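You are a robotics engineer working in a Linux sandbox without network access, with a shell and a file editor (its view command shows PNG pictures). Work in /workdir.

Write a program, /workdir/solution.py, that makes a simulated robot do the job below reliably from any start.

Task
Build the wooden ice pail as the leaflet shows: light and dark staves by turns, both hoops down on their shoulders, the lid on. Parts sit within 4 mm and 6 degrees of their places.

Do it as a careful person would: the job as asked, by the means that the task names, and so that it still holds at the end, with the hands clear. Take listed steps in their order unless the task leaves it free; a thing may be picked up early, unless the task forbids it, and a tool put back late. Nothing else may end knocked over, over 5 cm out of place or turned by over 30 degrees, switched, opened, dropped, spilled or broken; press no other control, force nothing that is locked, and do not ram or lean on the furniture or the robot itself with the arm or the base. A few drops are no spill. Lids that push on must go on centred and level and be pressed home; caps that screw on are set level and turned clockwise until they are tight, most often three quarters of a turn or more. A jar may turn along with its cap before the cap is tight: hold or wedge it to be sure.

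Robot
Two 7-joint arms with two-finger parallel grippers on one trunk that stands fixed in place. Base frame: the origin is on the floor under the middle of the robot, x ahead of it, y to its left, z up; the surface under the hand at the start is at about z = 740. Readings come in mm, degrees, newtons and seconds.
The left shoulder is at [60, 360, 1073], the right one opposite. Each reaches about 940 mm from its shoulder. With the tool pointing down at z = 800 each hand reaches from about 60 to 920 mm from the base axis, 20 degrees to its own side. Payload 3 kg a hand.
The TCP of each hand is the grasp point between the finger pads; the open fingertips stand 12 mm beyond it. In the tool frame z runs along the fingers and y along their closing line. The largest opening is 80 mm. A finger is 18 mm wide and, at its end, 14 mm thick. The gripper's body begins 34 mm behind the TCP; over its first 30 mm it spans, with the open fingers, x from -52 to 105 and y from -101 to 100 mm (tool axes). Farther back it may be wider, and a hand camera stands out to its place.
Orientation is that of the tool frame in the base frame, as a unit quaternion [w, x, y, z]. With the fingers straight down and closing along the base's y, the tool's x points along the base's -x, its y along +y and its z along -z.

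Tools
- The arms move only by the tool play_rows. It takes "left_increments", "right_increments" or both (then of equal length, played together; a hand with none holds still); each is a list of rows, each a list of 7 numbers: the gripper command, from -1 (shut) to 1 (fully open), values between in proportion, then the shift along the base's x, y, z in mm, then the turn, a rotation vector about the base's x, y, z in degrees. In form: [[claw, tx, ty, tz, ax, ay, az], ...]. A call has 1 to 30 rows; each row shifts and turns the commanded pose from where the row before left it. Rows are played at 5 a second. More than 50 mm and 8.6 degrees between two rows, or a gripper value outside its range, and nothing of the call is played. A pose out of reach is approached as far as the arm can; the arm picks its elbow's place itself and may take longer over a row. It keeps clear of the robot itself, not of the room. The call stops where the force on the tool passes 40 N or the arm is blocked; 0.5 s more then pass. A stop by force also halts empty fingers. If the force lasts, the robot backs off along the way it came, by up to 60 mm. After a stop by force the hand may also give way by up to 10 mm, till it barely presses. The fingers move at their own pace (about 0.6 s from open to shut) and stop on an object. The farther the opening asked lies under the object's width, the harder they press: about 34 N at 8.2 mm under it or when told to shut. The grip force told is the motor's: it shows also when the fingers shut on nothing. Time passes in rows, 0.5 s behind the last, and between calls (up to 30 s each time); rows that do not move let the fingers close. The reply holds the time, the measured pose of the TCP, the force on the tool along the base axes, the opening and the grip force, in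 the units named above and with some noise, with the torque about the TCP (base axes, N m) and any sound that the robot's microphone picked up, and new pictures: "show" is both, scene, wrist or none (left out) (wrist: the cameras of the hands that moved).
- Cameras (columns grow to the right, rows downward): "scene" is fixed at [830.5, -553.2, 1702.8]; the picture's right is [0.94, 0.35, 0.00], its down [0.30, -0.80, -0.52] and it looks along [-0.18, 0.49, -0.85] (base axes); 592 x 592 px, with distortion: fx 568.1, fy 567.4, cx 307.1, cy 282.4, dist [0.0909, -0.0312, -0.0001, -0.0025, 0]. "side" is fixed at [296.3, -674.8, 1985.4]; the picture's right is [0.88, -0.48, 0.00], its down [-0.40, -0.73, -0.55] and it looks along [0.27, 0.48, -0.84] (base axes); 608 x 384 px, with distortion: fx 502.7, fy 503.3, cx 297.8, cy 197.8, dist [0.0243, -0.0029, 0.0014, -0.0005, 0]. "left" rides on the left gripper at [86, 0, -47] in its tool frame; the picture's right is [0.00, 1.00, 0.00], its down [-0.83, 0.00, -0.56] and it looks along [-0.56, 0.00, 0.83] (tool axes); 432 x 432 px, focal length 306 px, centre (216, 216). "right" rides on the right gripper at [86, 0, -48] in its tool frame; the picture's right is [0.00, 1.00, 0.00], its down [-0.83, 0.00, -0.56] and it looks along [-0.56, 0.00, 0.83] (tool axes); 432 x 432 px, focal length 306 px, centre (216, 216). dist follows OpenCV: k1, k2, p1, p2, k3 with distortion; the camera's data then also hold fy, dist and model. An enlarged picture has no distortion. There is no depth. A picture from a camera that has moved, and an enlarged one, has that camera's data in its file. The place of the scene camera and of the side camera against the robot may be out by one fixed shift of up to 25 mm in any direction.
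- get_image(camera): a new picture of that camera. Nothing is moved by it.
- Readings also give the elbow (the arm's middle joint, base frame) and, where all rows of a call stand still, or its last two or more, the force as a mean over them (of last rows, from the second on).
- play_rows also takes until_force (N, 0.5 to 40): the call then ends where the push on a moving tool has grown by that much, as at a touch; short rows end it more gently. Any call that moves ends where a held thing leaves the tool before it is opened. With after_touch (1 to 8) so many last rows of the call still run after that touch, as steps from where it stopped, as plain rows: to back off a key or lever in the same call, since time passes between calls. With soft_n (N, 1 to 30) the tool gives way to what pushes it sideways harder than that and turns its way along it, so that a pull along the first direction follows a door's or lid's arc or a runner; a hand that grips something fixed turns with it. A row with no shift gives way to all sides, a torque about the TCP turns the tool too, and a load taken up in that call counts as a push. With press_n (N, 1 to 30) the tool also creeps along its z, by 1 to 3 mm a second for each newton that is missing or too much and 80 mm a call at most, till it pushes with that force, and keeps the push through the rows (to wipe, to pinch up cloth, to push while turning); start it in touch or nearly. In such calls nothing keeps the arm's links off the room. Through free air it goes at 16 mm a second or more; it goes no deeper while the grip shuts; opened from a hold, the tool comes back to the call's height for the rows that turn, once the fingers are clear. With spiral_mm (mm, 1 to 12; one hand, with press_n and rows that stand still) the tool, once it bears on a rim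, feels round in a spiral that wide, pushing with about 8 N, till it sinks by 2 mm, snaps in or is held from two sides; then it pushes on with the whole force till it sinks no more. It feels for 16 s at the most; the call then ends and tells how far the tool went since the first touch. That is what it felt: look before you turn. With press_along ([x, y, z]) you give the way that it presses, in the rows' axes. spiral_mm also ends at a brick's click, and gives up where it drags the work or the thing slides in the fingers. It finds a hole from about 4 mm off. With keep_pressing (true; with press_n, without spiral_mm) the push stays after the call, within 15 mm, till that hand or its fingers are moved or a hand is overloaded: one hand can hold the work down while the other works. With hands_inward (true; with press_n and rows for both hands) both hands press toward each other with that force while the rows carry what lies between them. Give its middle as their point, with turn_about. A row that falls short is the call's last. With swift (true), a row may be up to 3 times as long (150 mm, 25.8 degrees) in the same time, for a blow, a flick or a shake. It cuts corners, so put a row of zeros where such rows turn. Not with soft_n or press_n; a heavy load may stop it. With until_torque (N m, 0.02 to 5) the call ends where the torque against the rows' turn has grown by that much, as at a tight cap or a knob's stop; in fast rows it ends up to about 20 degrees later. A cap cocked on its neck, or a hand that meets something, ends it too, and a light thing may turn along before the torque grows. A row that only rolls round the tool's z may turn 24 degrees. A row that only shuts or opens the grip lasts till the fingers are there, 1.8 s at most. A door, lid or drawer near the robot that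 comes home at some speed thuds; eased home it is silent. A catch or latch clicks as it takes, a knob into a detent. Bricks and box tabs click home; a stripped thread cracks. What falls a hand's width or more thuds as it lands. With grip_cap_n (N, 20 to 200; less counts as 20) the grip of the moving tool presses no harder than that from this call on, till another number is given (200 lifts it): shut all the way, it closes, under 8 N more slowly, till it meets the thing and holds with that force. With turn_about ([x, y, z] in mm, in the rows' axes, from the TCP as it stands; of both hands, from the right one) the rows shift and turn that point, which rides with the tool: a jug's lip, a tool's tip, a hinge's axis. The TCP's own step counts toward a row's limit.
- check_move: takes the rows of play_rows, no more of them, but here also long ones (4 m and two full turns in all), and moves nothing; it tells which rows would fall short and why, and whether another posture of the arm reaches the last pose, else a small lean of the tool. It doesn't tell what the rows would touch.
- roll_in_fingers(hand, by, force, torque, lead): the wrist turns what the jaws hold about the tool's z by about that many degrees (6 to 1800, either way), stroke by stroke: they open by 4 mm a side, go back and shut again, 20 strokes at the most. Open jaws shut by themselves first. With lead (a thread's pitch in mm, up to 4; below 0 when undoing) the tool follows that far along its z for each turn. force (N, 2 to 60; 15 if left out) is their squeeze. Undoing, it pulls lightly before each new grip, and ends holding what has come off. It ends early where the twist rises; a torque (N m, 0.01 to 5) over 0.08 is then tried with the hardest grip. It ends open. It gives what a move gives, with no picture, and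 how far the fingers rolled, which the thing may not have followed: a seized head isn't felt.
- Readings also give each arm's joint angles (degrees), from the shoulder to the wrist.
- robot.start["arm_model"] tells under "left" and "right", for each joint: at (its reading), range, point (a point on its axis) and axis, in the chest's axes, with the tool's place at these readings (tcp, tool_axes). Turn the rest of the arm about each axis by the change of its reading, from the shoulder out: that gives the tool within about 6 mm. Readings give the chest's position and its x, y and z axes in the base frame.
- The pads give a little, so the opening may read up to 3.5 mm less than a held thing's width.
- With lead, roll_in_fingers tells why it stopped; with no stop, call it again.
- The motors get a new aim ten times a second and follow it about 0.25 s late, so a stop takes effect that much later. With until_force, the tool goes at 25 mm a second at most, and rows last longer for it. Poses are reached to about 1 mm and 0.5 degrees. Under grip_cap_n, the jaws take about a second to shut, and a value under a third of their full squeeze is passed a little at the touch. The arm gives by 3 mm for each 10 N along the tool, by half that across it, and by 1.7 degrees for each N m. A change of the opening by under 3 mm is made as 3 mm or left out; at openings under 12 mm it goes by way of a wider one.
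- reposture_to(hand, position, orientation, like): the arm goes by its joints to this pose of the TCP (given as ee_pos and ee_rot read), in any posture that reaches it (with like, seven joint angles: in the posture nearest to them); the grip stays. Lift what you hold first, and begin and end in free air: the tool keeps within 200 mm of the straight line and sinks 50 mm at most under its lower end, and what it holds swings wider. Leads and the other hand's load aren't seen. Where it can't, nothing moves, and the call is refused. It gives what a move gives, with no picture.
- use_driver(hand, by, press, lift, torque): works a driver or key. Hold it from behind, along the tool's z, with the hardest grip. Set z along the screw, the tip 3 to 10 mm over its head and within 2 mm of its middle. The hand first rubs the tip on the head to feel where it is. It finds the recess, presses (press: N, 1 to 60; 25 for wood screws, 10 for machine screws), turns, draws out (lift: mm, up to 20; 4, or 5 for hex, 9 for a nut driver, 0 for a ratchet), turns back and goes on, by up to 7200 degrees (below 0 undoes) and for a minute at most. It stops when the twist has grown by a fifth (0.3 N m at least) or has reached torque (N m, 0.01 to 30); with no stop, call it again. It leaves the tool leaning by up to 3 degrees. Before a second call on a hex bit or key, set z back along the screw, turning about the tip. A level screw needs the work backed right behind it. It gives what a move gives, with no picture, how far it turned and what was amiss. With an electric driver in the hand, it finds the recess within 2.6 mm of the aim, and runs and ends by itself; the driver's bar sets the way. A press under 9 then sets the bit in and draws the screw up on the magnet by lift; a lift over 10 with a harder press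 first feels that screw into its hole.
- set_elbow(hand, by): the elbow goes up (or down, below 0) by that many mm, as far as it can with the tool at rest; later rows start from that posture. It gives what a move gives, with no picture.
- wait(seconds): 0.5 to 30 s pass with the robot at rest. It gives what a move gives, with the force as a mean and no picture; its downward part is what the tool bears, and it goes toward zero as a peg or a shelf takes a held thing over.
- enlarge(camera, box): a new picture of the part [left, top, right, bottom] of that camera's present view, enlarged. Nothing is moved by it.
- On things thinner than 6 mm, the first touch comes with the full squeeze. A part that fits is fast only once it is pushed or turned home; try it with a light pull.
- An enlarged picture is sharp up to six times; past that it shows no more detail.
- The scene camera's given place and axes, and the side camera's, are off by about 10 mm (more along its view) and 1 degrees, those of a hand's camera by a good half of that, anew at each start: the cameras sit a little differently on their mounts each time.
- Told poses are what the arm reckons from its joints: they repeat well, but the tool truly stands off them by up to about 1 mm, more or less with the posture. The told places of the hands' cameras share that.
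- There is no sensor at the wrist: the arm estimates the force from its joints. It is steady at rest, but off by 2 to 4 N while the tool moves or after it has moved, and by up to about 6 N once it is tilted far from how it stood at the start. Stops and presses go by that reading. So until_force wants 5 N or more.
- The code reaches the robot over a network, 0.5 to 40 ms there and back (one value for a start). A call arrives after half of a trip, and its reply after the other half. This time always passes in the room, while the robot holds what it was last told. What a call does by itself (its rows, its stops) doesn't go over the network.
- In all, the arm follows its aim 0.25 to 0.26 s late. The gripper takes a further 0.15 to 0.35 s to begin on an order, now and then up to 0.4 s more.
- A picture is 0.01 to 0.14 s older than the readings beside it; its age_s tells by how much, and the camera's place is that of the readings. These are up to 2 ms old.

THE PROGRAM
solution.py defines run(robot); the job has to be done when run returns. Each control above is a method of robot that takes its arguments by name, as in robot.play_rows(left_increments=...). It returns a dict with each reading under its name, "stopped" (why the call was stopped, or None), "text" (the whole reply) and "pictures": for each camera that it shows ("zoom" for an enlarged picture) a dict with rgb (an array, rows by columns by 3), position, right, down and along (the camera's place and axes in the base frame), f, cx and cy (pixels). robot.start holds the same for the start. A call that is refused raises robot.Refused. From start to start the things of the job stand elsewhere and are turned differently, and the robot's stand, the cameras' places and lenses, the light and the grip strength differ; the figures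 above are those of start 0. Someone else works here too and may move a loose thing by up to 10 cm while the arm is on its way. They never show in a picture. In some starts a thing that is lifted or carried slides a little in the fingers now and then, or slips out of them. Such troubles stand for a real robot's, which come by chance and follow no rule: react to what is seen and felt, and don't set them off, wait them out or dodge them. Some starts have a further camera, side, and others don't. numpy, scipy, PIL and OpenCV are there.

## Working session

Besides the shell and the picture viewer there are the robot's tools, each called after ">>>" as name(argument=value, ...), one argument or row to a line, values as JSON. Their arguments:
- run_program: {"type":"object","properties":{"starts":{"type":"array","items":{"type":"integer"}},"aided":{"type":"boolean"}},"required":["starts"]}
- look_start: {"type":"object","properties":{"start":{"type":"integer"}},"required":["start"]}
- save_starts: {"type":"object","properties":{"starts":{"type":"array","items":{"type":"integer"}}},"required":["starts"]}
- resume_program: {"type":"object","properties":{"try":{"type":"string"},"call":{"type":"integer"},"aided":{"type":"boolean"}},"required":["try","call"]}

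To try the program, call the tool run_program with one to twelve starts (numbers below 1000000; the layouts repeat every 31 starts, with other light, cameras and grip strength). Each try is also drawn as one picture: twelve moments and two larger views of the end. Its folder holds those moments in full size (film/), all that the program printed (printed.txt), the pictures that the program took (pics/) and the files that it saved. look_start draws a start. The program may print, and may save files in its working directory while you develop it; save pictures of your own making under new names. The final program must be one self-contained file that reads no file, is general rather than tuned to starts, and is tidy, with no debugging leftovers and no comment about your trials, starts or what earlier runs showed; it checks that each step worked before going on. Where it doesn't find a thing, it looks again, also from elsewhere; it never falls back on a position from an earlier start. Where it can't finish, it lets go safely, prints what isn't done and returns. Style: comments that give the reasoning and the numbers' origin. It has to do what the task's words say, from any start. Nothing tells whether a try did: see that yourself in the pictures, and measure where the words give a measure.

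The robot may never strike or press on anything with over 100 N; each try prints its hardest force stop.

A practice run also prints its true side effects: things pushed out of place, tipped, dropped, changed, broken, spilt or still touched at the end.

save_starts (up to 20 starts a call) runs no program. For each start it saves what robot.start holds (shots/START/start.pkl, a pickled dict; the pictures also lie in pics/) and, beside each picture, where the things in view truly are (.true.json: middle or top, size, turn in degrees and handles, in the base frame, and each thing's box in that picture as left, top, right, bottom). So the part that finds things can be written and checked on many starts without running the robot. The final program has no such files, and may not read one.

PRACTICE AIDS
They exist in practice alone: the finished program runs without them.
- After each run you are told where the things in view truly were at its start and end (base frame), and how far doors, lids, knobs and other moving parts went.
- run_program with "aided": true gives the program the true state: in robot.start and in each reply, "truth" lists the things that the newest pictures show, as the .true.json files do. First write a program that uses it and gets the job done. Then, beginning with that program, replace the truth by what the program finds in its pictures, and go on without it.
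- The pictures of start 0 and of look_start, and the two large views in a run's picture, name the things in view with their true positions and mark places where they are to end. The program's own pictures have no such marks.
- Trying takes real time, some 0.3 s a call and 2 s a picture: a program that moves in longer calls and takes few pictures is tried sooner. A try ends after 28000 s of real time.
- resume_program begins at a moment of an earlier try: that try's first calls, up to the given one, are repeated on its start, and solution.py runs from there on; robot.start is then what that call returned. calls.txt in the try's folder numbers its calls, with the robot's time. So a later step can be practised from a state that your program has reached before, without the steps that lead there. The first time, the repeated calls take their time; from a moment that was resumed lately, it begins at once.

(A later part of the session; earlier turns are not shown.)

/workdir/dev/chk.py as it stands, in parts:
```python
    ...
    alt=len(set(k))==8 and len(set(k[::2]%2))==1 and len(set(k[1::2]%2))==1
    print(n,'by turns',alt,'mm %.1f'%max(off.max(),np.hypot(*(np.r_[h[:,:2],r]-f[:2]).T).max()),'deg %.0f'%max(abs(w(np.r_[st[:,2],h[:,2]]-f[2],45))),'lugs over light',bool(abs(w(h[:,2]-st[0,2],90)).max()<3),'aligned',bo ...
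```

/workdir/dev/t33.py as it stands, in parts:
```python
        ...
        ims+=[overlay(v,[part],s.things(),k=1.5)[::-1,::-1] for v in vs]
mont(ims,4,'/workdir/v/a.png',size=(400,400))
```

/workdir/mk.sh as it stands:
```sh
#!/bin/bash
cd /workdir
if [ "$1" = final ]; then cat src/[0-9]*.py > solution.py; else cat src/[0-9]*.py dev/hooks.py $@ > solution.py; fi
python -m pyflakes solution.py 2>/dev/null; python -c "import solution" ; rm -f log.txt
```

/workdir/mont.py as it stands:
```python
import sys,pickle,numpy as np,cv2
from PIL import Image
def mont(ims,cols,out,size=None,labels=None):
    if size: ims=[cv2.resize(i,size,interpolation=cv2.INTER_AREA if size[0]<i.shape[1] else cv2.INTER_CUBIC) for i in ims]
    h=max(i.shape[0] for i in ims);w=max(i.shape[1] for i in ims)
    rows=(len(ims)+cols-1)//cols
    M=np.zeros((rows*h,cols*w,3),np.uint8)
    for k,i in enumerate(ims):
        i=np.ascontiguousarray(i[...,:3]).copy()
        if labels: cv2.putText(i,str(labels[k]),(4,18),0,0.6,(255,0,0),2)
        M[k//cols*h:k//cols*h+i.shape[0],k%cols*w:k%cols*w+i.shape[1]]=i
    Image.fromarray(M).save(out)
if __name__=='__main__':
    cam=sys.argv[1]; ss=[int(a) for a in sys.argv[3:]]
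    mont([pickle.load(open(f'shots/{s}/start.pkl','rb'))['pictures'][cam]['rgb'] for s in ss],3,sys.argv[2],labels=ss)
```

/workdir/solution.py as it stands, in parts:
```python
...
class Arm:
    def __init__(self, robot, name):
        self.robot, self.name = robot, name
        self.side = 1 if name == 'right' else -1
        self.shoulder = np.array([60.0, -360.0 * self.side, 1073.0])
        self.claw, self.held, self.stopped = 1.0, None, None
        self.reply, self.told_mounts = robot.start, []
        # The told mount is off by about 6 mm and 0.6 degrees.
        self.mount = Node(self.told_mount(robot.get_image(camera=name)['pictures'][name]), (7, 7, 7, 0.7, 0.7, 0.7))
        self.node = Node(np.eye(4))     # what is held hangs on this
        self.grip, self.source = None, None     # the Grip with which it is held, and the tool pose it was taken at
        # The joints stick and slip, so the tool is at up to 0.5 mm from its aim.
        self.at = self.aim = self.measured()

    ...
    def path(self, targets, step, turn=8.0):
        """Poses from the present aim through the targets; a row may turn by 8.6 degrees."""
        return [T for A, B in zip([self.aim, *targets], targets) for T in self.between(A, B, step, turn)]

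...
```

```bash
cd /workdir && cp -r src /tmp/src_bak12 && ./mk.sh final && python dev/lint.py; diff /tmp/final_b.py solution.py; cp solution.py /tmp/final_c.py; md5sum solution.py
```

```text
unused global run 2216
1677,1678c1677,1682
<         for grip in cross_grips(part.kind, span(135, 15)):
<             T = rest @ grip.T
---
>         # The pads meet only a stave's edges, so where it lies askew the closing line may also stay level.
>         askew = np.clip(wrap(heading(rest[2]), 180), -12, 12)
>         rolls = (0, askew) if abs(askew) > 2 else (0,)
>         for grip, roll in itertools.product(cross_grips(part.kind, span(135, 15)), rolls):
>             edges = apply(grip.T, grid([0], (-grip.width / 2, grip.width / 2), [2.5]))
>             T = rest @ pose(edges.mean(0)) @ turned('z', roll) @ pose(-edges.mean(0)) @ grip.T
1680c1684
<             tips = apply(T, grid((-9, 9), np.r_[-sweep, sweep], [12]))
---
>             tips = apply(T, grid((-9, 9), np.r_[-sweep, sweep], [12])).reshape(2, 2, 3, 3)
1682,1683c1686,1688
<             # Pads that end up to 4 mm above a stave's edges still hold it by its bevels.
<             if lean(T) > 130 and tips[:, 2].min() + rise < apply(T, (0, 0, 2.5))[2] + 4:
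---
>             # Pads that end up to 4 mm short of a stave's edges still hold it by its bevels, but less surely.
>             short = max(0.0, *(tips[:, :, 0, 2].min(0) + rise - apply(rest, edges)[:, 2]))
>             if lean(T) > 130 and short < 4:
1688c1693
<                     yield grip._replace(dislike=last.dislike + 0.5 * (180 - lean(T)) + 0.5 * rise)
---
>                     yield grip._replace(dislike=last.dislike + 0.5 * (180 - lean(T)) + 0.5 * rise + 5 * short)
0a63defc3c417b9864649566a77f854f  solution.py
```

>>> run_program(
  starts=[132,133,134,135,136,137,138,139,140,141,142,143],
)

```text
start 132: the program ran to its end; ended at 820 s after 520 calls; force stops 0; side effects: none; picture: runs/056_start132/film.png
truly, at the start (base frame, mm): pail foot middle [770.0, -28.0, 764.0], turned -90.0 degrees; light stave middle [625.0, 77.0, 804.0], turned -90.0 degrees; dark stave middle [624.0, -133.0, 804.0], turned -90.0 degrees; light stave middle [625.0, 160.0, 804.0], turned -90.0 degrees; dark stave middle [624.0, -216.0, 804.0], turned -90.0 degrees; light stave middle [625.0, 243.0, 804.0], turned -90.0 degrees; dark stave middle [624.0, -299.0, 804.0], turned -90.0 degrees; light stave middle [625.0, 326.0, 804.0], turned -90.0 degrees; dark stave middle [624.0, -382.0, 804.0], turned -90.0 degrees; black hoop middle [756.0, 322.0, 757.0], turned -130.0 degrees; brass hoop middle [811.0, -395.0, 755.0], turned -6.0 degrees; steel liner middle [857.0, 136.0, 801.0], turned -2.0 degrees; drain plate middle [718.0, -193.0, 793.0], turned -90.0 degrees; pail lid middle [842.0, -186.0, 770.0], turned -90.0 degrees; grey work board middle [740.0, -28.0, 750.0], turned -90.0 degrees
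truly, at the end (base frame, mm): pail foot middle [722.0, -27.0, 764.0], turned -76.0 degrees; light stave middle [665.0, -41.0, 814.0], turned -76.0 degrees; dark stave middle [672.0, 3.0, 814.0], turned -121.0 degrees; light stave middle [708.0, 29.0, 814.0], turned -166.0 degrees; dark stave middle [692.0, -78.0, 814.0], turned -31.0 degrees; light stave middle [736.0, -84.0, 814.0], turned 14.0 degrees; dark stave middle [772.0, -57.0, 814.0], turned 59.0 degrees; light stave middle [779.0, -13.0, 814.0], turned 104.0 degrees; dark stave middle [752.0, 23.0, 814.0], turned 149.0 degrees; black hoop middle [723.0, -27.0, 811.0], turned 104.0 degrees; brass hoop middle [721.0, -27.0, 851.0], turned 104.0 degrees; steel liner middle [722.0, -28.0, 831.0], turned -6.0 degrees; drain plate middle [722.0, -27.0, 827.0], turned -101.0 degrees; pail lid middle [722.0, -27.0, 897.0], turned -77.0 degrees; door lever middle [389.0, 622.0, 1021.0], turned to -0.0 degrees (shut 0.0, open 40.0)
truly, parts that move: door lever turns from 0 (shut) to 40 (open) degrees: -0 at the start, -0 to -0 on the way, -0 at the end
The pail is built.

start 133: the program ran to its end; ended at 834 s after 535 calls; force stops 0; side effects: none; picture: runs/056_start133/film.png
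truly, at the start (base frame, mm): pail foot middle [767.0, 19.0, 764.0], turned -91.0 degrees; light stave middle [624.0, 127.0, 804.0], turned -91.0 degrees; dark stave middle [619.0, -83.0, 804.0], turned -91.0 degrees; light stave middle [626.0, 210.0, 804.0], turned -91.0 degrees; dark stave middle [617.0, -166.0, 804.0], turned -91.0 degrees; light stave middle [628.0, 293.0, 804.0], turned -91.0 degrees; dark stave middle [615.0, -249.0, 804.0], turned -91.0 degrees; light stave middle [630.0, 376.0, 804.0], turned -91.0 degrees; dark stave middle [613.0, -332.0, 804.0], turned -91.0 degrees; black hoop middle [816.0, 356.0, 757.0], turned 165.0 degrees; brass hoop middle [752.0, -302.0, 755.0], turned -102.0 degrees; steel liner middle [821.0, 177.0, 801.0], turned -91.0 degrees; drain plate middle [711.0, -145.0, 793.0], turned -91.0 degrees; pail lid middle [835.0, -141.0, 770.0], turned -91.0 degrees; grey work board middle [737.0, 19.0, 750.0], turned -91.0 degrees; door lever middle [389.0, 672.0, 1021.0], turned to -0.0 degrees (shut 0.0, open 40.0)
truly, at the end (base frame, mm): pail foot middle [730.0, 7.0, 764.0], turned -67.0 degrees; light stave middle [676.0, -16.0, 814.0], turned -67.0 degrees; dark stave middle [676.0, 29.0, 814.0], turned -113.0 degrees; light stave middle [708.0, 61.0, 814.0], turned -158.0 degrees; dark stave middle [708.0, -47.0, 814.0], turned -23.0 degrees; light stave middle [784.0, 29.0, 814.0], turned 112.0 degrees; dark stave middle [784.0, -16.0, 814.0], turned 67.0 degrees; light stave middle [752.0, -47.0, 814.0], turned 22.0 degrees; dark stave middle [753.0, 61.0, 814.0], turned 157.0 degrees; black hoop middle [731.0, 7.0, 811.0], turned -158.0 degrees; brass hoop middle [731.0, 6.0, 851.0], turned -158.0 degrees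; steel liner middle [730.0, 7.0, 831.0], turned -94.0 degrees; drain plate middle [731.0, 7.0, 827.0], turned -76.0 degrees; pail lid middle [731.0, 7.0, 897.0], turned -98.0 degrees; door lever middle [389.0, 672.0, 1021.0], turned to -0.0 degrees (shut 0.0, open 40.0)
truly, parts that move: door lever turns from 0 (shut) to 40 (open) degrees: -0 at the start, -0 to -0 on the way, -0 at the end
The pail is built.

start 134: the program ran to its end; ended at 961 s after 585 calls; force stops 0; side effects: none; picture: runs/056_start134/film.png
truly, at the start (base frame, mm): pail foot middle [778.0, -8.0, 764.0], turned -40.0 degrees; light stave middle [625.0, 77.0, 804.0], turned -90.0 degrees; dark stave middle [625.0, -133.0, 804.0], turned -90.0 degrees; light stave middle [625.0, 160.0, 804.0], turned -90.0 degrees; dark stave middle [625.0, -216.0, 804.0], turned -90.0 degrees; light stave middle [625.0, 243.0, 804.0], turned -90.0 degrees; dark stave middle [625.0, -299.0, 804.0], turned -90.0 degrees; light stave middle [625.0, 326.0, 804.0], turned -90.0 degrees; dark stave middle [625.0, -382.0, 804.0], turned -90.0 degrees; black hoop middle [773.0, 357.0, 757.0], turned -107.0 degrees; brass hoop middle [754.0, -400.0, 755.0], turned -56.0 degrees; steel liner middle [749.0, 174.0, 801.0], turned 33.0 degrees; drain plate middle [715.0, -209.0, 793.0], turned -98.0 degrees; pail lid middle [842.0, -186.0, 770.0], turned -90.0 degrees; grey work board middle [740.0, -28.0, 750.0], turned -90.0 degrees
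truly, at the end (base frame, mm): pail foot middle [724.0, -13.0, 764.0], turned -31.0 degrees; light stave middle [668.0, -28.0, 814.0], turned -76.0 degrees; dark stave middle [674.0, 16.0, 814.0], turned -121.0 degrees; light stave middle [710.0, 43.0, 814.0], turned -166.0 degrees; dark stave middle [694.0, -63.0, 814.0], turned -31.0 degrees; light stave middle [739.0, -70.0, 814.0], turned 14.0 degrees; dark stave middle [775.0, -43.0, 814.0], turned 59.0 degrees; light stave middle [781.0, 1.0, 814.0], turned 104.0 degrees; dark stave middle [754.0, 36.0, 814.0], turned 149.0 degrees; black hoop middle [725.0, -14.0, 811.0], turned 104.0 degrees; brass hoop middle [724.0, -13.0, 851.0], turned -76.0 degrees; steel liner middle [724.0, -13.0, 831.0], turned 44.0 degrees; drain plate middle [724.0, -12.0, 827.0], turned -87.0 degrees; pail lid middle [724.0, -13.0, 897.0], turned -99.0 degrees; door lever middle [389.0, 622.0, 1021.0], turned to -0.0 degrees (shut 0.0, open 40.0)
truly, parts that move: door lever turns from 0 (shut) to 40 (open) degrees: -0 at the start, -0 to -0 on the way, -0 at the end
Setback: the right arm was stopped on its way: stopped in row 4 (right hand): the held thing left the tool; the commanded pose is now the measured one.
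The pail is built.

start 135: the program ran to its end; ended at 838 s after 521 calls; force stops 0; side effects: none; picture: runs/056_start135/film.png
truly, at the start (base frame, mm): pail foot middle [770.0, -78.0, 764.0], turned -90.0 degrees; light stave middle [625.0, 27.0, 804.0], turned -90.0 degrees; dark stave middle [624.0, -183.0, 804.0], turned -90.0 degrees; light stave middle [625.0, 110.0, 804.0], turned -90.0 degrees; dark stave middle [624.0, -266.0, 804.0], turned -90.0 degrees; light stave middle [625.0, 193.0, 804.0], turned -90.0 degrees; dark stave middle [624.0, -349.0, 804.0], turned -90.0 degrees; light stave middle [625.0, 276.0, 804.0], turned -90.0 degrees; dark stave middle [624.0, -432.0, 804.0], turned -90.0 degrees; black hoop middle [796.0, 298.0, 757.0], turned -175.0 degrees; brass hoop middle [793.0, -459.0, 755.0], turned -108.0 degrees; steel liner middle [734.0, 133.0, 801.0], turned 130.0 degrees; drain plate middle [581.0, -69.0, 793.0], turned -81.0 degrees; pail lid middle [842.0, -236.0, 770.0], turned -90.0 degrees; door lever middle [389.0, 572.0, 1021.0], turned to -0.0 degrees (shut 0.0, open 40.0); grey work board middle [740.0, -78.0, 750.0], turned -90.0 degrees
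truly, at the end (base frame, mm): pail foot middle [716.0, -38.0, 764.0], turned -76.0 degrees; light stave middle [659.0, -52.0, 814.0], turned -76.0 degrees; dark stave middle [666.0, -8.0, 814.0], turned -121.0 degrees; light stave middle [701.0, 18.0, 814.0], turned -166.0 degrees; dark stave middle [685.0, -88.0, 814.0], turned -31.0 degrees; light stave middle [729.0, -95.0, 814.0], turned 13.0 degrees; dark stave middle [745.0, 12.0, 814.0], turned 149.0 degrees; light stave middle [773.0, -24.0, 814.0], turned 103.0 degrees; dark stave middle [766.0, -68.0, 814.0], turned 59.0 degrees; black hoop middle [717.0, -38.0, 811.0], turned -166.0 degrees; brass hoop middle [717.0, -38.0, 851.0], turned -166.0 degrees; steel liner middle [717.0, -38.0, 831.0], turned 139.0 degrees; drain plate middle [717.0, -39.0, 827.0], turned -94.0 degrees; pail lid middle [718.0, -37.0, 897.0], turned -102.0 degrees; door lever middle [389.0, 572.0, 1021.0], turned to -0.0 degrees (shut 0.0, open 40.0)
truly, parts that move: door lever turns from 0 (shut) to 40 (open) degrees: -0 at the start, -0 to -0 on the way, -0 at the end
The pail is built.

start 136: the program ran to its end; ended at 1085 s after 647 calls; force stops 0; side effects: none; picture: runs/056_start136/film.png
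truly, at the start (base frame, mm): pail foot middle [799.0, -21.0, 764.0], turned 175.0 degrees; light stave middle [614.0, 77.0, 804.0], turned -90.0 degrees; dark stave middle [615.0, -133.0, 804.0], turned -90.0 degrees; light stave middle [614.0, 160.0, 804.0], turned -90.0 degrees; dark stave middle [615.0, -216.0, 804.0], turned -90.0 degrees; light stave middle [613.0, 243.0, 804.0], turned -90.0 degrees; dark stave middle [615.0, -299.0, 804.0], turned -90.0 degrees; light stave middle [613.0, 326.0, 804.0], turned -90.0 degrees; dark stave middle [616.0, -382.0, 804.0], turned -90.0 degrees; black hoop middle [791.0, 363.0, 757.0], turned 47.0 degrees; brass hoop middle [766.0, -383.0, 755.0], turned -6.0 degrees; steel liner middle [795.0, 161.0, 801.0], turned 156.0 degrees; drain plate middle [708.0, -193.0, 793.0], turned -90.0 degrees; pail lid middle [832.0, -205.0, 770.0], turned -169.0 degrees; grey work board middle [730.0, -28.0, 750.0], turned -90.0 degrees
truly, at the end (base frame, mm): pail foot middle [725.0, -15.0, 764.0], turned -166.0 degrees; light stave middle [668.0, -28.0, 814.0], turned -77.0 degrees; dark stave middle [675.0, 16.0, 814.0], turned -121.0 degrees; light stave middle [711.0, 43.0, 814.0], turned -166.0 degrees; dark stave middle [694.0, -64.0, 814.0], turned -32.0 degrees; light stave middle [738.0, -71.0, 814.0], turned 13.0 degrees; dark stave middle [774.0, -45.0, 814.0], turned 59.0 degrees; light stave middle [782.0, -1.0, 814.0], turned 104.0 degrees; dark stave middle [755.0, 36.0, 814.0], turned 149.0 degrees; black hoop middle [725.0, -15.0, 811.0], turned -76.0 degrees; brass hoop middle [725.0, -14.0, 851.0], turned 103.0 degrees; steel liner middle [725.0, -13.0, 831.0], turned 147.0 degrees; drain plate middle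 [725.0, -14.0, 827.0], turned -102.0 degrees; pail lid middle [725.0, -14.0, 897.0], turned 177.0 degrees
Setback: the right arm was stopped on its way: stopped in row 7 (right hand): the held thing left the tool; the commanded pose is now the measured one.
Setback: the liner is not where it was.
Setback: the liner is not where it was.
The pail is built.

start 137: the program ran to its end; ended at 943 s after 579 calls; force stops 0; side effects: none; picture: runs/056_start137/film.png
truly, at the start (base frame, mm): pail foot middle [765.0, -29.0, 764.0], turned -90.0 degrees; light stave middle [619.0, 74.0, 804.0], turned -90.0 degrees; dark stave middle [621.0, -136.0, 804.0], turned -90.0 degrees; light stave middle [618.0, 157.0, 804.0], turned -90.0 degrees; dark stave middle [621.0, -219.0, 804.0], turned -90.0 degrees; light stave middle [617.0, 240.0, 804.0], turned -90.0 degrees; dark stave middle [622.0, -302.0, 804.0], turned -90.0 degrees; light stave middle [617.0, 323.0, 804.0], turned -90.0 degrees; dark stave middle [623.0, -385.0, 804.0], turned -90.0 degrees; black hoop middle [807.0, 353.0, 757.0], turned -29.0 degrees; brass hoop middle [758.0, -381.0, 755.0], turned -85.0 degrees; steel liner middle [716.0, 165.0, 801.0], turned 28.0 degrees; drain plate middle [715.0, -195.0, 793.0], turned -90.0 degrees; pail lid middle [839.0, -187.0, 770.0], turned -90.0 degrees; grey work board middle [735.0, -30.0, 750.0], turned -90.0 degrees
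truly, at the end (base frame, mm): pail foot middle [718.0, -27.0, 764.0], turned -81.0 degrees; light stave middle [661.0, -37.0, 814.0], turned -81.0 degrees; dark stave middle [671.0, 7.0, 814.0], turned -126.0 degrees; light stave middle [709.0, 31.0, 814.0], turned -170.0 degrees; dark stave middle [684.0, -75.0, 814.0], turned -36.0 degrees; light stave middle [728.0, -85.0, 814.0], turned 9.0 degrees; dark stave middle [766.0, -61.0, 814.0], turned 54.0 degrees; light stave middle [776.0, -18.0, 814.0], turned 99.0 degrees; dark stave middle [752.0, 20.0, 814.0], turned 144.0 degrees; black hoop middle [719.0, -27.0, 811.0], turned 9.0 degrees; brass hoop middle [718.0, -27.0, 851.0], turned -171.0 degrees; steel liner middle [719.0, -27.0, 831.0], turned 29.0 degrees; drain plate middle [718.0, -26.0, 827.0], turned -79.0 degrees; pail lid middle [718.0, -27.0, 897.0], turned -88.0 degrees; door lever middle [389.0, 622.0, 1021.0], turned to -0.0 degrees (shut 0.0, open 40.0)
truly, parts that move: door lever turns from 0 (shut) to 40 (open) degrees: -0 at the start, -0 to -0 on the way, -0 at the end
Setback: the hand met something on its way down to the light stave.
The pail is built.

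start 138: the program ran to its end; ended at 996 s after 607 calls; force stops 0; side effects: none; picture: runs/056_start138/film.png
truly, at the start (base frame, mm): pail foot middle [818.0, 76.0, 764.0], turned -93.0 degrees; light stave middle [678.0, 188.0, 804.0], turned -93.0 degrees; dark stave middle [668.0, -21.0, 804.0], turned -93.0 degrees; light stave middle [682.0, 271.0, 804.0], turned -93.0 degrees; dark stave middle [664.0, -104.0, 804.0], turned -93.0 degrees; light stave middle [686.0, 354.0, 804.0], turned -93.0 degrees; dark stave middle [660.0, -187.0, 804.0], turned -93.0 degrees; light stave middle [690.0, 437.0, 804.0], turned -93.0 degrees; dark stave middle [656.0, -270.0, 804.0], turned -93.0 degrees; black hoop middle [836.0, 429.0, 757.0], turned 163.0 degrees; brass hoop middle [812.0, -295.0, 755.0], turned -93.0 degrees; steel liner middle [826.0, 262.0, 801.0], turned -151.0 degrees; drain plate middle [758.0, -86.0, 793.0], turned -93.0 degrees; pail lid middle [882.0, -85.0, 770.0], turned -93.0 degrees; grey work board middle [788.0, 78.0, 750.0], turned -93.0 degrees
truly, at the end (base frame, mm): pail foot middle [703.0, 91.0, 764.0], turned -56.0 degrees; light stave middle [655.0, 59.0, 814.0], turned -56.0 degrees; dark stave middle [646.0, 103.0, 814.0], turned -101.0 degrees; light stave middle [671.0, 140.0, 814.0], turned -146.0 degrees; dark stave middle [692.0, 34.0, 814.0], turned -11.0 degrees; light stave middle [735.0, 42.0, 814.0], turned 34.0 degrees; dark stave middle [760.0, 79.0, 814.0], turned 79.0 degrees; light stave middle [751.0, 124.0, 814.0], turned 124.0 degrees; dark stave middle [714.0, 149.0, 814.0], turned 169.0 degrees; black hoop middle [704.0, 91.0, 811.0], turned 124.0 degrees; brass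 hoop middle [702.0, 91.0, 851.0], turned -56.0 degrees; steel liner middle [704.0, 92.0, 831.0], turned -164.0 degrees; drain plate middle [703.0, 92.0, 827.0], turned -91.0 degrees; pail lid middle [703.0, 92.0, 897.0], turned -88.0 degrees; door lever middle [439.0, 722.0, 1021.0], turned to -0.0 degrees (shut 0.0, open 40.0)
truly, parts that move: door lever turns from 0 (shut) to 40 (open) degrees: -0 at the start, -0 to -0 on the way, -0 at the end
Setback: the pail is not where it was.
The pail is built.

start 139: the program ran to its end; ended at 1120 s after 658 calls; force stops 0; side effects: none; picture: runs/056_start139/film.png
truly, at the start (base frame, mm): pail foot middle [779.0, -81.0, 764.0], turned -91.0 degrees; light stave middle [635.0, 26.0, 804.0], turned -91.0 degrees; dark stave middle [632.0, -184.0, 804.0], turned -91.0 degrees; light stave middle [636.0, 109.0, 804.0], turned -91.0 degrees; dark stave middle [630.0, -267.0, 804.0], turned -91.0 degrees; light stave middle [638.0, 192.0, 804.0], turned -91.0 degrees; dark stave middle [629.0, -350.0, 804.0], turned -91.0 degrees; light stave middle [639.0, 275.0, 804.0], turned -91.0 degrees; dark stave middle [627.0, -433.0, 804.0], turned -91.0 degrees; black hoop middle [813.0, 299.0, 757.0], turned 27.0 degrees; brass hoop middle [771.0, -413.0, 755.0], turned -126.0 degrees; steel liner middle [759.0, 92.0, 801.0], turned 6.0 degrees; drain plate middle [597.0, -80.0, 793.0], turned 154.0 degrees; pail lid middle [848.0, -240.0, 770.0], turned -91.0 degrees; grey work board middle [749.0, -80.0, 750.0], turned -91.0 degrees
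truly, at the end (base frame, mm): pail foot middle [694.0, -78.0, 764.0], turned -83.0 degrees; light stave middle [636.0, -85.0, 814.0], turned -83.0 degrees; dark stave middle [648.0, -42.0, 814.0], turned -128.0 degrees; light stave middle [687.0, -20.0, 814.0], turned -173.0 degrees; dark stave middle [658.0, -124.0, 814.0], turned -38.0 degrees; light stave middle [701.0, -136.0, 814.0], turned 7.0 degrees; dark stave middle [730.0, -32.0, 814.0], turned 142.0 degrees; light stave middle [752.0, -71.0, 814.0], turned 97.0 degrees; dark stave middle [740.0, -113.0, 814.0], turned 52.0 degrees; black hoop middle [694.0, -78.0, 811.0], turned 7.0 degrees; brass hoop middle [694.0, -78.0, 851.0], turned -173.0 degrees; steel liner middle [695.0, -78.0, 831.0], turned 7.0 degrees; drain plate middle [694.0, -78.0, 827.0], turned -172.0 degrees; pail lid middle [694.0, -77.0, 897.0], turned -86.0 degrees
Setback: the right arm was stopped on its way: stopped in row 4 (right hand): the held thing left the tool; the commanded pose is now the measured one.
Setback: the right arm was stopped on its way: stopped in row 3 (right hand): the held thing left the tool; the commanded pose is now the measured one.
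Setback: the lid did not come up: stopped in row 6 (right hand): the held thing left the tool; the commanded pose is now the measured one.
The pail is built.

start 140: the program ran to its end; ended at 885 s after 547 calls; force stops 0; side effects: none; picture: runs/056_start140/film.png
truly, at the start (base frame, mm): pail foot middle [783.0, -25.0, 764.0], turned -89.0 degrees; light stave middle [634.0, 76.0, 804.0], turned -89.0 degrees; dark stave middle [640.0, -134.0, 804.0], turned -89.0 degrees; light stave middle [632.0, 159.0, 804.0], turned -89.0 degrees; dark stave middle [642.0, -217.0, 804.0], turned -89.0 degrees; light stave middle [630.0, 242.0, 804.0], turned -89.0 degrees; dark stave middle [644.0, -300.0, 804.0], turned -89.0 degrees; light stave middle [628.0, 325.0, 804.0], turned -89.0 degrees; dark stave middle [646.0, -383.0, 804.0], turned -89.0 degrees; black hoop middle [786.0, 343.0, 757.0], turned 136.0 degrees; brass hoop middle [817.0, -390.0, 755.0], turned 25.0 degrees; steel liner middle [753.0, 153.0, 801.0], turned 33.0 degrees; drain plate middle [735.0, -192.0, 793.0], turned -89.0 degrees; pail lid middle [859.0, -182.0, 770.0], turned -89.0 degrees; grey work board middle [753.0, -26.0, 750.0], turned -89.0 degrees; door lever middle [389.0, 622.0, 1021.0], turned to -0.0 degrees (shut 0.0, open 40.0)
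truly, at the end (base frame, mm): pail foot middle [726.0, -28.0, 764.0], turned -75.0 degrees; light stave middle [670.0, -44.0, 814.0], turned -75.0 degrees; dark stave middle [676.0, 2.0, 814.0], turned -120.0 degrees; light stave middle [711.0, 29.0, 814.0], turned -165.0 degrees; dark stave middle [697.0, -79.0, 814.0], turned -30.0 degrees; light stave middle [742.0, -84.0, 814.0], turned 16.0 degrees; dark stave middle [777.0, -56.0, 814.0], turned 61.0 degrees; light stave middle [782.0, -12.0, 814.0], turned 106.0 degrees; dark stave middle [755.0, 23.0, 814.0], turned 150.0 degrees; black hoop middle [726.0, -28.0, 811.0], turned -165.0 degrees; brass hoop middle [726.0, -27.0, 851.0], turned 15.0 degrees; steel liner middle [726.0, -27.0, 831.0], turned 23.0 degrees; drain plate middle [727.0, -27.0, 827.0], turned -98.0 degrees; pail lid middle [726.0, -28.0, 897.0], turned -74.0 degrees; door lever middle [389.0, 622.0, 1021.0], turned to -0.0 degrees (shut 0.0, open 40.0)
truly, parts that move: door lever turns from 0 (shut) to 40 (open) degrees: -0 at the start, -0 to -0 on the way, -0 at the end
Setback: the liner is not where it was.
The pail is built.

start 141: the program ran to its end; ended at 874 s after 553 calls; force stops 0; side effects: none; picture: runs/056_start141/film.png
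truly, at the start (base frame, mm): pail foot middle [772.0, -80.0, 764.0], turned -91.0 degrees; light stave middle [628.0, 27.0, 804.0], turned -91.0 degrees; dark stave middle [625.0, -183.0, 804.0], turned -91.0 degrees; light stave middle [629.0, 110.0, 804.0], turned -91.0 degrees; dark stave middle [624.0, -266.0, 804.0], turned -91.0 degrees; light stave middle [630.0, 193.0, 804.0], turned -91.0 degrees; dark stave middle [623.0, -349.0, 804.0], turned -91.0 degrees; light stave middle [631.0, 276.0, 804.0], turned -91.0 degrees; dark stave middle [621.0, -432.0, 804.0], turned -91.0 degrees; black hoop middle [805.0, 276.0, 757.0], turned -20.0 degrees; brass hoop middle [787.0, -399.0, 755.0], turned -1.0 degrees; steel liner middle [824.0, 79.0, 801.0], turned -91.0 degrees; drain plate middle [718.0, -245.0, 793.0], turned -91.0 degrees; pail lid middle [842.0, -239.0, 770.0], turned -91.0 degrees; grey work board middle [742.0, -80.0, 750.0], turned -91.0 degrees; door lever middle [389.0, 572.0, 1021.0], turned to -0.0 degrees (shut 0.0, open 40.0)
truly, at the end (base frame, mm): pail foot middle [691.0, -79.0, 764.0], turned -82.0 degrees; light stave middle [633.0, -87.0, 814.0], turned -82.0 degrees; dark stave middle [645.0, -44.0, 814.0], turned -127.0 degrees; light stave middle [683.0, -21.0, 814.0], turned -172.0 degrees; dark stave middle [656.0, -125.0, 814.0], turned -37.0 degrees; light stave middle [700.0, -136.0, 814.0], turned 8.0 degrees; dark stave middle [726.0, -32.0, 814.0], turned 143.0 degrees; light stave middle [749.0, -71.0, 814.0], turned 98.0 degrees; dark stave middle [738.0, -113.0, 814.0], turned 53.0 degrees; black hoop middle [691.0, -79.0, 811.0], turned -82.0 degrees; brass hoop middle [691.0, -79.0, 851.0], turned 98.0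 degrees; steel liner middle [691.0, -79.0, 831.0], turned -106.0 degrees; drain plate middle [692.0, -79.0, 827.0], turned -81.0 degrees; pail lid middle [691.0, -79.0, 897.0], turned -80.0 degrees; door lever middle [389.0, 572.0, 1021.0], turned to -0.0 degrees (shut 0.0, open 40.0)
truly, parts that move: door lever turns from 0 (shut) to 40 (open) degrees: -0 at the start, -0 to -0 on the way, -0 at the end
Setback: the brass hoop is not where it was.
The pail is built.

start 142: the program ran to its end; ended at 947 s after 588 calls; force stops 0; side effects: none; picture: runs/056_start142/film.png
truly, at the start (base frame, mm): pail foot middle [770.0, -28.0, 764.0], turned -90.0 degrees; light stave middle [625.0, 77.0, 804.0], turned -90.0 degrees; dark stave middle [624.0, -133.0, 804.0], turned -90.0 degrees; light stave middle [625.0, 160.0, 804.0], turned -90.0 degrees; dark stave middle [624.0, -216.0, 804.0], turned -90.0 degrees; light stave middle [625.0, 243.0, 804.0], turned -90.0 degrees; dark stave middle [624.0, -299.0, 804.0], turned -90.0 degrees; light stave middle [625.0, 326.0, 804.0], turned -90.0 degrees; dark stave middle [624.0, -382.0, 804.0], turned -90.0 degrees; black hoop middle [793.0, 310.0, 757.0], turned 54.0 degrees; brass hoop middle [790.0, -346.0, 755.0], turned 0.0 degrees; steel liner middle [820.0, 132.0, 801.0], turned -90.0 degrees; drain plate middle [718.0, -193.0, 793.0], turned -90.0 degrees; pail lid middle [842.0, -186.0, 770.0], turned -90.0 degrees
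truly, at the end (base frame, mm): pail foot middle [722.0, -27.0, 764.0], turned -76.0 degrees; light stave middle [666.0, -40.0, 814.0], turned -77.0 degrees; dark stave middle [673.0, 4.0, 814.0], turned -121.0 degrees; light stave middle [709.0, 30.0, 814.0], turned -167.0 degrees; dark stave middle [692.0, -77.0, 814.0], turned -31.0 degrees; light stave middle [779.0, -13.0, 814.0], turned 104.0 degrees; dark stave middle [772.0, -57.0, 814.0], turned 59.0 degrees; light stave middle [736.0, -84.0, 814.0], turned 14.0 degrees; black hoop middle [722.0, -28.0, 811.0], turned -77.0 degrees; brass hoop middle [723.0, -27.0, 851.0], turned 103.0 degrees; steel liner middle [724.0, -28.0, 831.0], turned -72.0 degrees; drain plate middle [724.0, -27.0, 827.0], turned -77.0 degrees; pail lid middle [723.0, -27.0, 897.0], turned -104.0 degrees
Setback: the left arm was stopped on its way: stopped in row 6 (left hand): the held thing left the tool; the commanded pose is now the measured one.
The pail is built.

start 143: the program ran to its end; ended at 809 s after 519 calls; force stops 0; side effects: none; picture: runs/056_start143/film.png
truly, at the start (base frame, mm): pail foot middle [760.0, -48.0, 764.0], turned -92.0 degrees; light stave middle [617.0, 62.0, 804.0], turned -92.0 degrees; dark stave middle [611.0, -148.0, 804.0], turned -92.0 degrees; light stave middle [620.0, 145.0, 804.0], turned -92.0 degrees; dark stave middle [609.0, -231.0, 804.0], turned -92.0 degrees; light stave middle [622.0, 227.0, 804.0], turned -92.0 degrees; dark stave middle [606.0, -314.0, 804.0], turned -92.0 degrees; light stave middle [625.0, 310.0, 804.0], turned -92.0 degrees; dark stave middle [604.0, -397.0, 804.0], turned -92.0 degrees; black hoop middle [763.0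, 282.0, 757.0], turned -178.0 degrees; brass hoop middle [763.0, -378.0, 755.0], turned -171.0 degrees; steel liner middle [746.0, 137.0, 801.0], turned 172.0 degrees; drain plate middle [694.0, -220.0, 793.0], turned -57.0 degrees; pail lid middle [827.0, -208.0, 770.0], turned -92.0 degrees; door lever middle [389.0, 622.0, 1021.0], turned to -0.0 degrees (shut 0.0, open 40.0); grey work board middle [730.0, -47.0, 750.0], turned -92.0 degrees
truly, at the end (base frame, mm): pail foot middle [712.0, -44.0, 764.0], turned -78.0 degrees; light stave middle [655.0, -56.0, 814.0], turned -78.0 degrees; dark stave middle [663.0, -12.0, 814.0], turned -123.0 degrees; light stave middle [700.0, 13.0, 814.0], turned -168.0 degrees; dark stave middle [680.0, -93.0, 814.0], turned -33.0 degrees; light stave middle [725.0, -101.0, 814.0], turned 12.0 degrees; dark stave middle [744.0, 6.0, 814.0], turned 148.0 degrees; light stave middle [769.0, -31.0, 814.0], turned 103.0 degrees; dark stave middle [762.0, -75.0, 814.0], turned 57.0 degrees; black hoop middle [713.0, -44.0, 811.0], turned -168.0 degrees; brass hoop middle [712.0, -43.0, 851.0], turned -168.0 degrees; steel liner middle [713.0, -43.0, 831.0], turned 166.0 degrees; drain plate middle [713.0, -43.0, 827.0], turned -44.0 degrees; pail lid middle [713.0, -43.0, 897.0], turned -78.0 degrees; door lever middle [389.0, 622.0, 1021.0], turned to -0.0 degrees (shut 0.0, open 40.0)
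truly, parts that move: door lever turns from 0 (shut) to 40 (open) degrees: -0 at the start, -0 to -0 on the way, -0 at the end
The pail is built.
```

```bash
cd /workdir && md5sum solution.py /tmp/final_c.py runs/056_start142/solution.py && python - <<'E'
import numpy as np
D={
132:"722 -27 -76|665 -41 -76 672 3 -121 708 29 -166 692 -78 -31 736 -84 14 772 -57 59 779 -13 104 752 23 149|723 -27 104 721 -27 104|722 -28 722 -27 722 -27",
133:"730 7 -67|676 -16 -67 676 29 -113 708 61 -158 708 -47 -23 784 29 112 784 -16 67 752 -47 22 753 61 157|731 7 -158 731 6 -158|730 7 731 7 731 7",
134:"724 -13 -31|668 -28 -76 674 16 -121 710 43 -166 694 -63 -31 739 -70 14 775 -43 59 781 1 104 754 36 149|725 -14 104 724 -13 -76|724 -13 724 -12 724 -13",
135:"716 -38 -76|659 -52 -76 666 -8 -121 701 18 -166 685 -88 -31 729 -95 13 745 12 149 773 -24 103 766 -68 59|717 -38 -166 717 -38 -166|717 -38 717 -39 718 -37",
136:"725 -15 -166|668 -28 -77 675 16 -121 711 43 -166 694 -64 -32 738 -71 13 774 -45 59 782 -1 104 755 36 149|725 -15 -76 725 -14 103|725 -13 725 -14 725 -14",
137:"718 -27 -81|661 -37 -81 671 7 -126 709 31 -170 684 -75 -36 728 -85 9 766 -61 54 776 -18 99 752 20 144|719 -27 9 718 -27 -171|719 -27 718 -26 718 -27",
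138:"703 91 -56|655 59 -56 646 103 -101 671 140 -146 692 34 -11 735 42 34 760 79 79 751 124 124 714 149 169|704 91 124 702 91 -56|704 92 703 92 703 92",
139:"694 -78 -83|636 -85 -83 648 -42 -128 687 -20 -173 658 -124 -38 701 -136 7 730 -32 142 752 -71 97 740 -113 52|694 -78 7 694 -78 -173|695 -78 694 -78 694 -77",
140:"726 -28 -75|670 -44 -75 676 2 -120 711 29 -165 697 -79 -30 742 -84 16 777 -56 61 782 -12 106 755 23 150|726 -28 -165 726 -27 15|726 -27 727 -27 726 -28",
141:"691 -79 -82|633 -87 -82 645 -44 -127 683 -21 -172 656 -125 -37 700 -136 8 726 -32 143 749 -71 98 738 -113 53|691 -79 -82 691 -79 98|691 -79 692 -79 691 -79",
142:"722 -27 -76|666 -40 -77 673 4 -121 709 30 -167 692 -77 -31 779 -13 104 772 -57 59 736 -84 14|722 -28 -77 723 -27 103|724 -28 724 -27 723 -27",
143:"712 -44 -78|655 -56 -78 663 -12 -123 700 13 -168 680 -93 -33 725 -101 12 744 6 148 769 -31 103 762 -75 57|713 -44 -168 712 -43 -168|713 -43 713 -43 713 -43"}
w=lambda a,p:(a+p/2)%p-p/2
for n,s in D.items():
    f,st,h,r=[np.array(x.split(),float) for x in s.split('|')]; st=st.reshape(-1,3); h=h.reshape(2,3); r=r.reshape(3,2)
    k=np.round((np.degrees(np.arctan2(*(st[:,1::-1]-f[1::-1]).T))-f[2])/45).astype(int)%8; a=np.radians(f[2]+45*k)
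    off=np.hypot(*(st[:,:2]-f[:2]-58.4*np.c_[np.cos(a),np.sin(a)]).T)
    print(n,len(set(k)),'slots, by turns',len(set(k[::2]%2))==1==len(set(k[1::2]%2)),'mm %.1f'%max(off.max(),np.hypot(*(np.r_[h[:,:2],r]-f[:2]).T).max()),'deg %.0f'%max(abs(w(np.r_[st[:,2],h[:,2]]-f[2],45))),'lugs',bool(abs(w(h[:,2]-st[0,2],90)).max()<3 and abs(w(h[0,2]-h[1,2],180))<3))
import glob,sys; sys.path.insert(0,'/workdir')
from mont import *
F=sorted(glob.glob('runs/056_start142/pics/*.png'),key=lambda f:int(f.split('/')[-1].split('_')[0]))
fs=[F[-2],F[-1],F[-10],F[-9]]
G=sorted(glob.glob('runs/056_start137/pics/*.png')); C=[l.split() for l in open('runs/056_start137/calls.txt')]
P=[c for c in C if c[3] in('get_image','enlarge')]; G=G[len(G)-len(P):]
i=[j for j in range(20,len(P)-5) if all(P[j+d][3]=='get_image' for d in range(5))][0]
fs+=G[i-2:i+2]; print([P[j][1] for j in range(i-2,i+2)])
mont([np.array(Image.open(f).convert('RGB'))[::-1,::-1] for f in fs],4,'/workdir/v/a.png',size=(400,400),labels=[f.split('start')[1].replace('/pics/',' ')[:-4] for f in fs])
E
```

```text
0a63defc3c417b9864649566a77f854f  solution.py
0a63defc3c417b9864649566a77f854f  /tmp/final_c.py
0a63defc3c417b9864649566a77f854f  runs/056_start142/solution.py
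132 8 slots, by turns True mm 1.0 deg 0 lugs True
133 8 slots, by turns True mm 1.4 deg 1 lugs True
134 8 slots, by turns True mm 1.4 deg 0 lugs True
135 8 slots, by turns True mm 2.2 deg 1 lugs True
136 8 slots, by turns True mm 2.0 deg 1 lugs True
137 8 slots, by turns True mm 1.1 deg 1 lugs True
138 8 slots, by turns True mm 1.4 deg 0 lugs True
139 8 slots, by turns True mm 1.0 deg 0 lugs True
140 8 slots, by turns True mm 1.4 deg 1 lugs True
141 8 slots, by turns True mm 1.2 deg 0 lugs True
142 7 slots, by turns True mm 2.2 deg 1 lugs True
143 8 slots, by turns True mm 1.4 deg 1 lugs TrueTraceback (most recent call last):
  File "<stdin>", line 27, in <module>
IndexError: list index out of range
```

View /workdir/v/a.png

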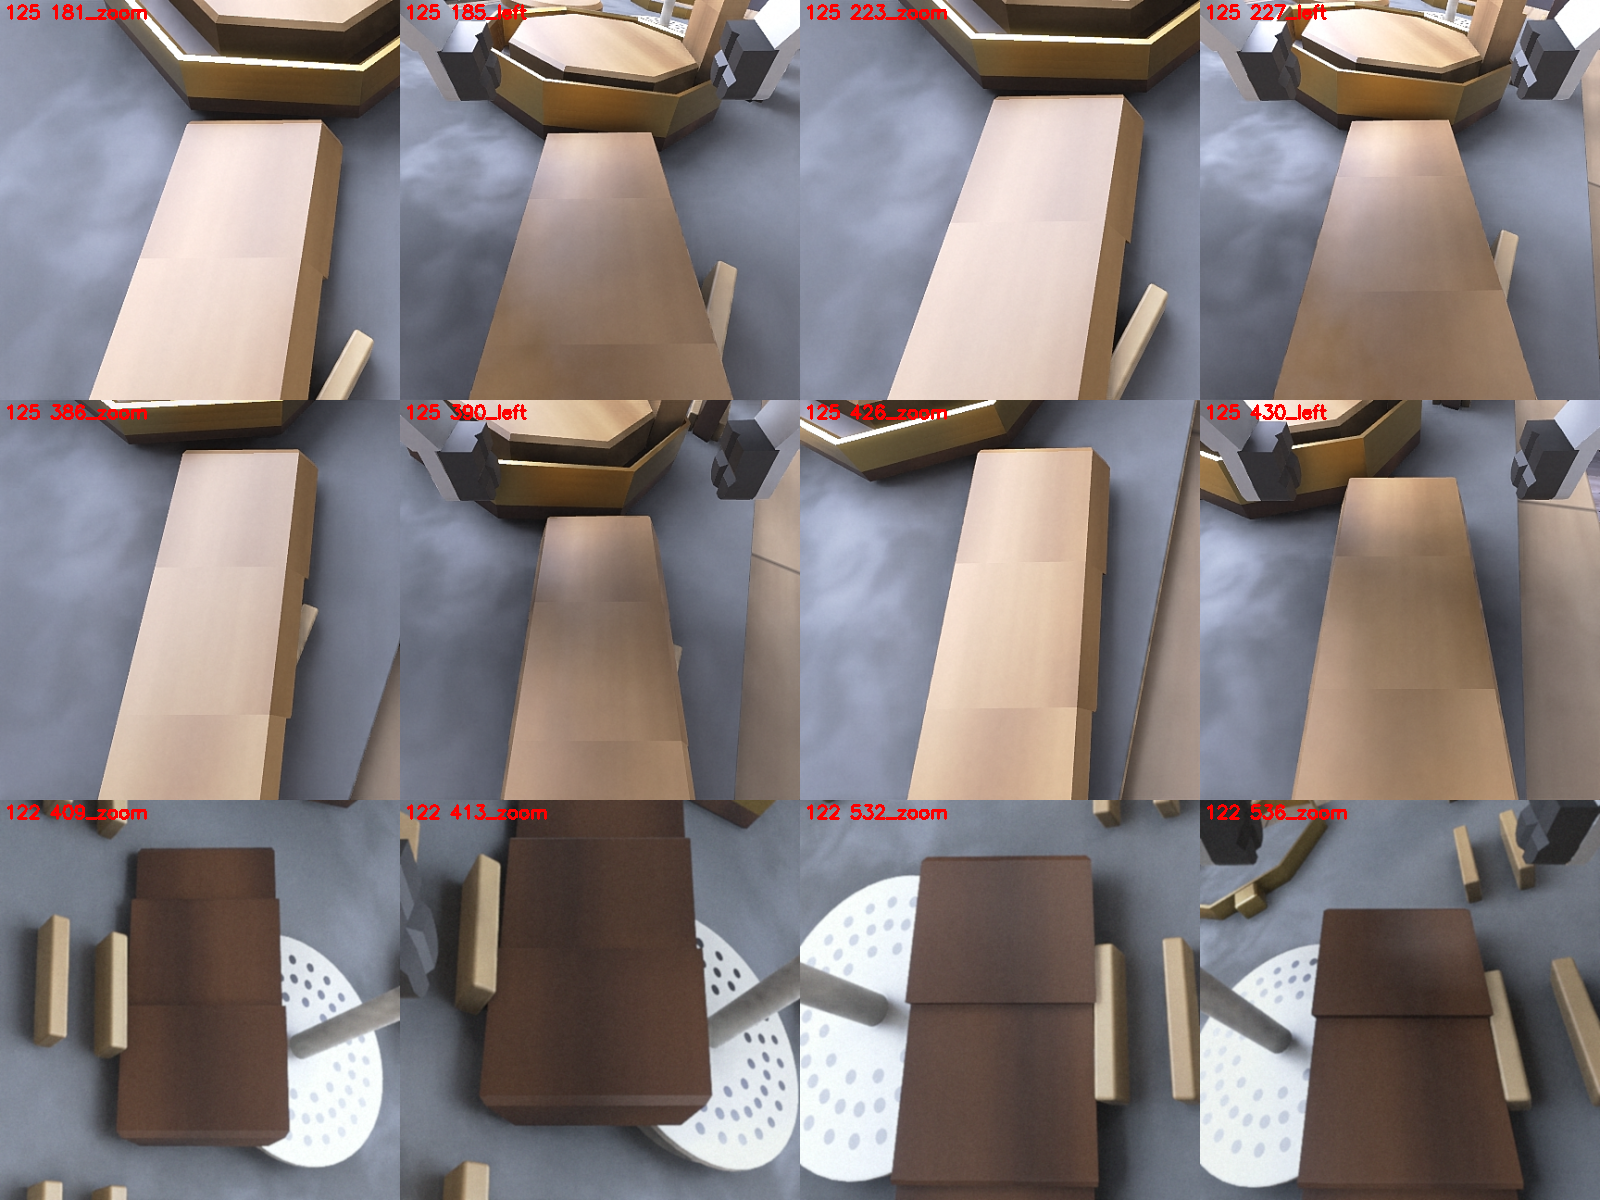

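```bash
cd /workdir; md5sum solution.py /tmp/final_c.py; ls runs | tail -14; ls runs/056_start142; ls runs/056_start142/pics | sort -n | tail -12; ls runs/056_start142/film
```

```text
0a63defc3c417b9864649566a77f854f  solution.py
0a63defc3c417b9864649566a77f854f  /tmp/final_c.py
054_start125
055_start122
056_start132
056_start133
056_start134
056_start135
056_start136
056_start137
056_start138
056_start139
056_start140
056_start141
056_start142
056_start143
calls.txt
film
film.png
pics
printed.txt
solution.py
622_right.json
622_right.png
623_zoom.json
623_zoom.png
627_right.json
627_right.png
628_zoom.json
628_zoom.png
640_zoom.json
640_zoom.png
641_zoom.json
641_zoom.png
00_0s.png
01_40s.png
02_64s.png
03_110s.png
04_156s.png
05_217s.png
06_302s.png
07_422s.png
08_578s.png
09_754s.png
10_837s.png
11_947s.png
```

```bash
cd /workdir; cat runs/056_start142/printed.txt; echo ------; cat runs/056_start137/printed.txt
```

```text
Setback: the left arm was stopped on its way: stopped in row 6 (left hand): the held thing left the tool; the commanded pose is now the measured one.
The pail is built.
------
Setback: the hand met something on its way down to the light stave.
The pail is built.
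```

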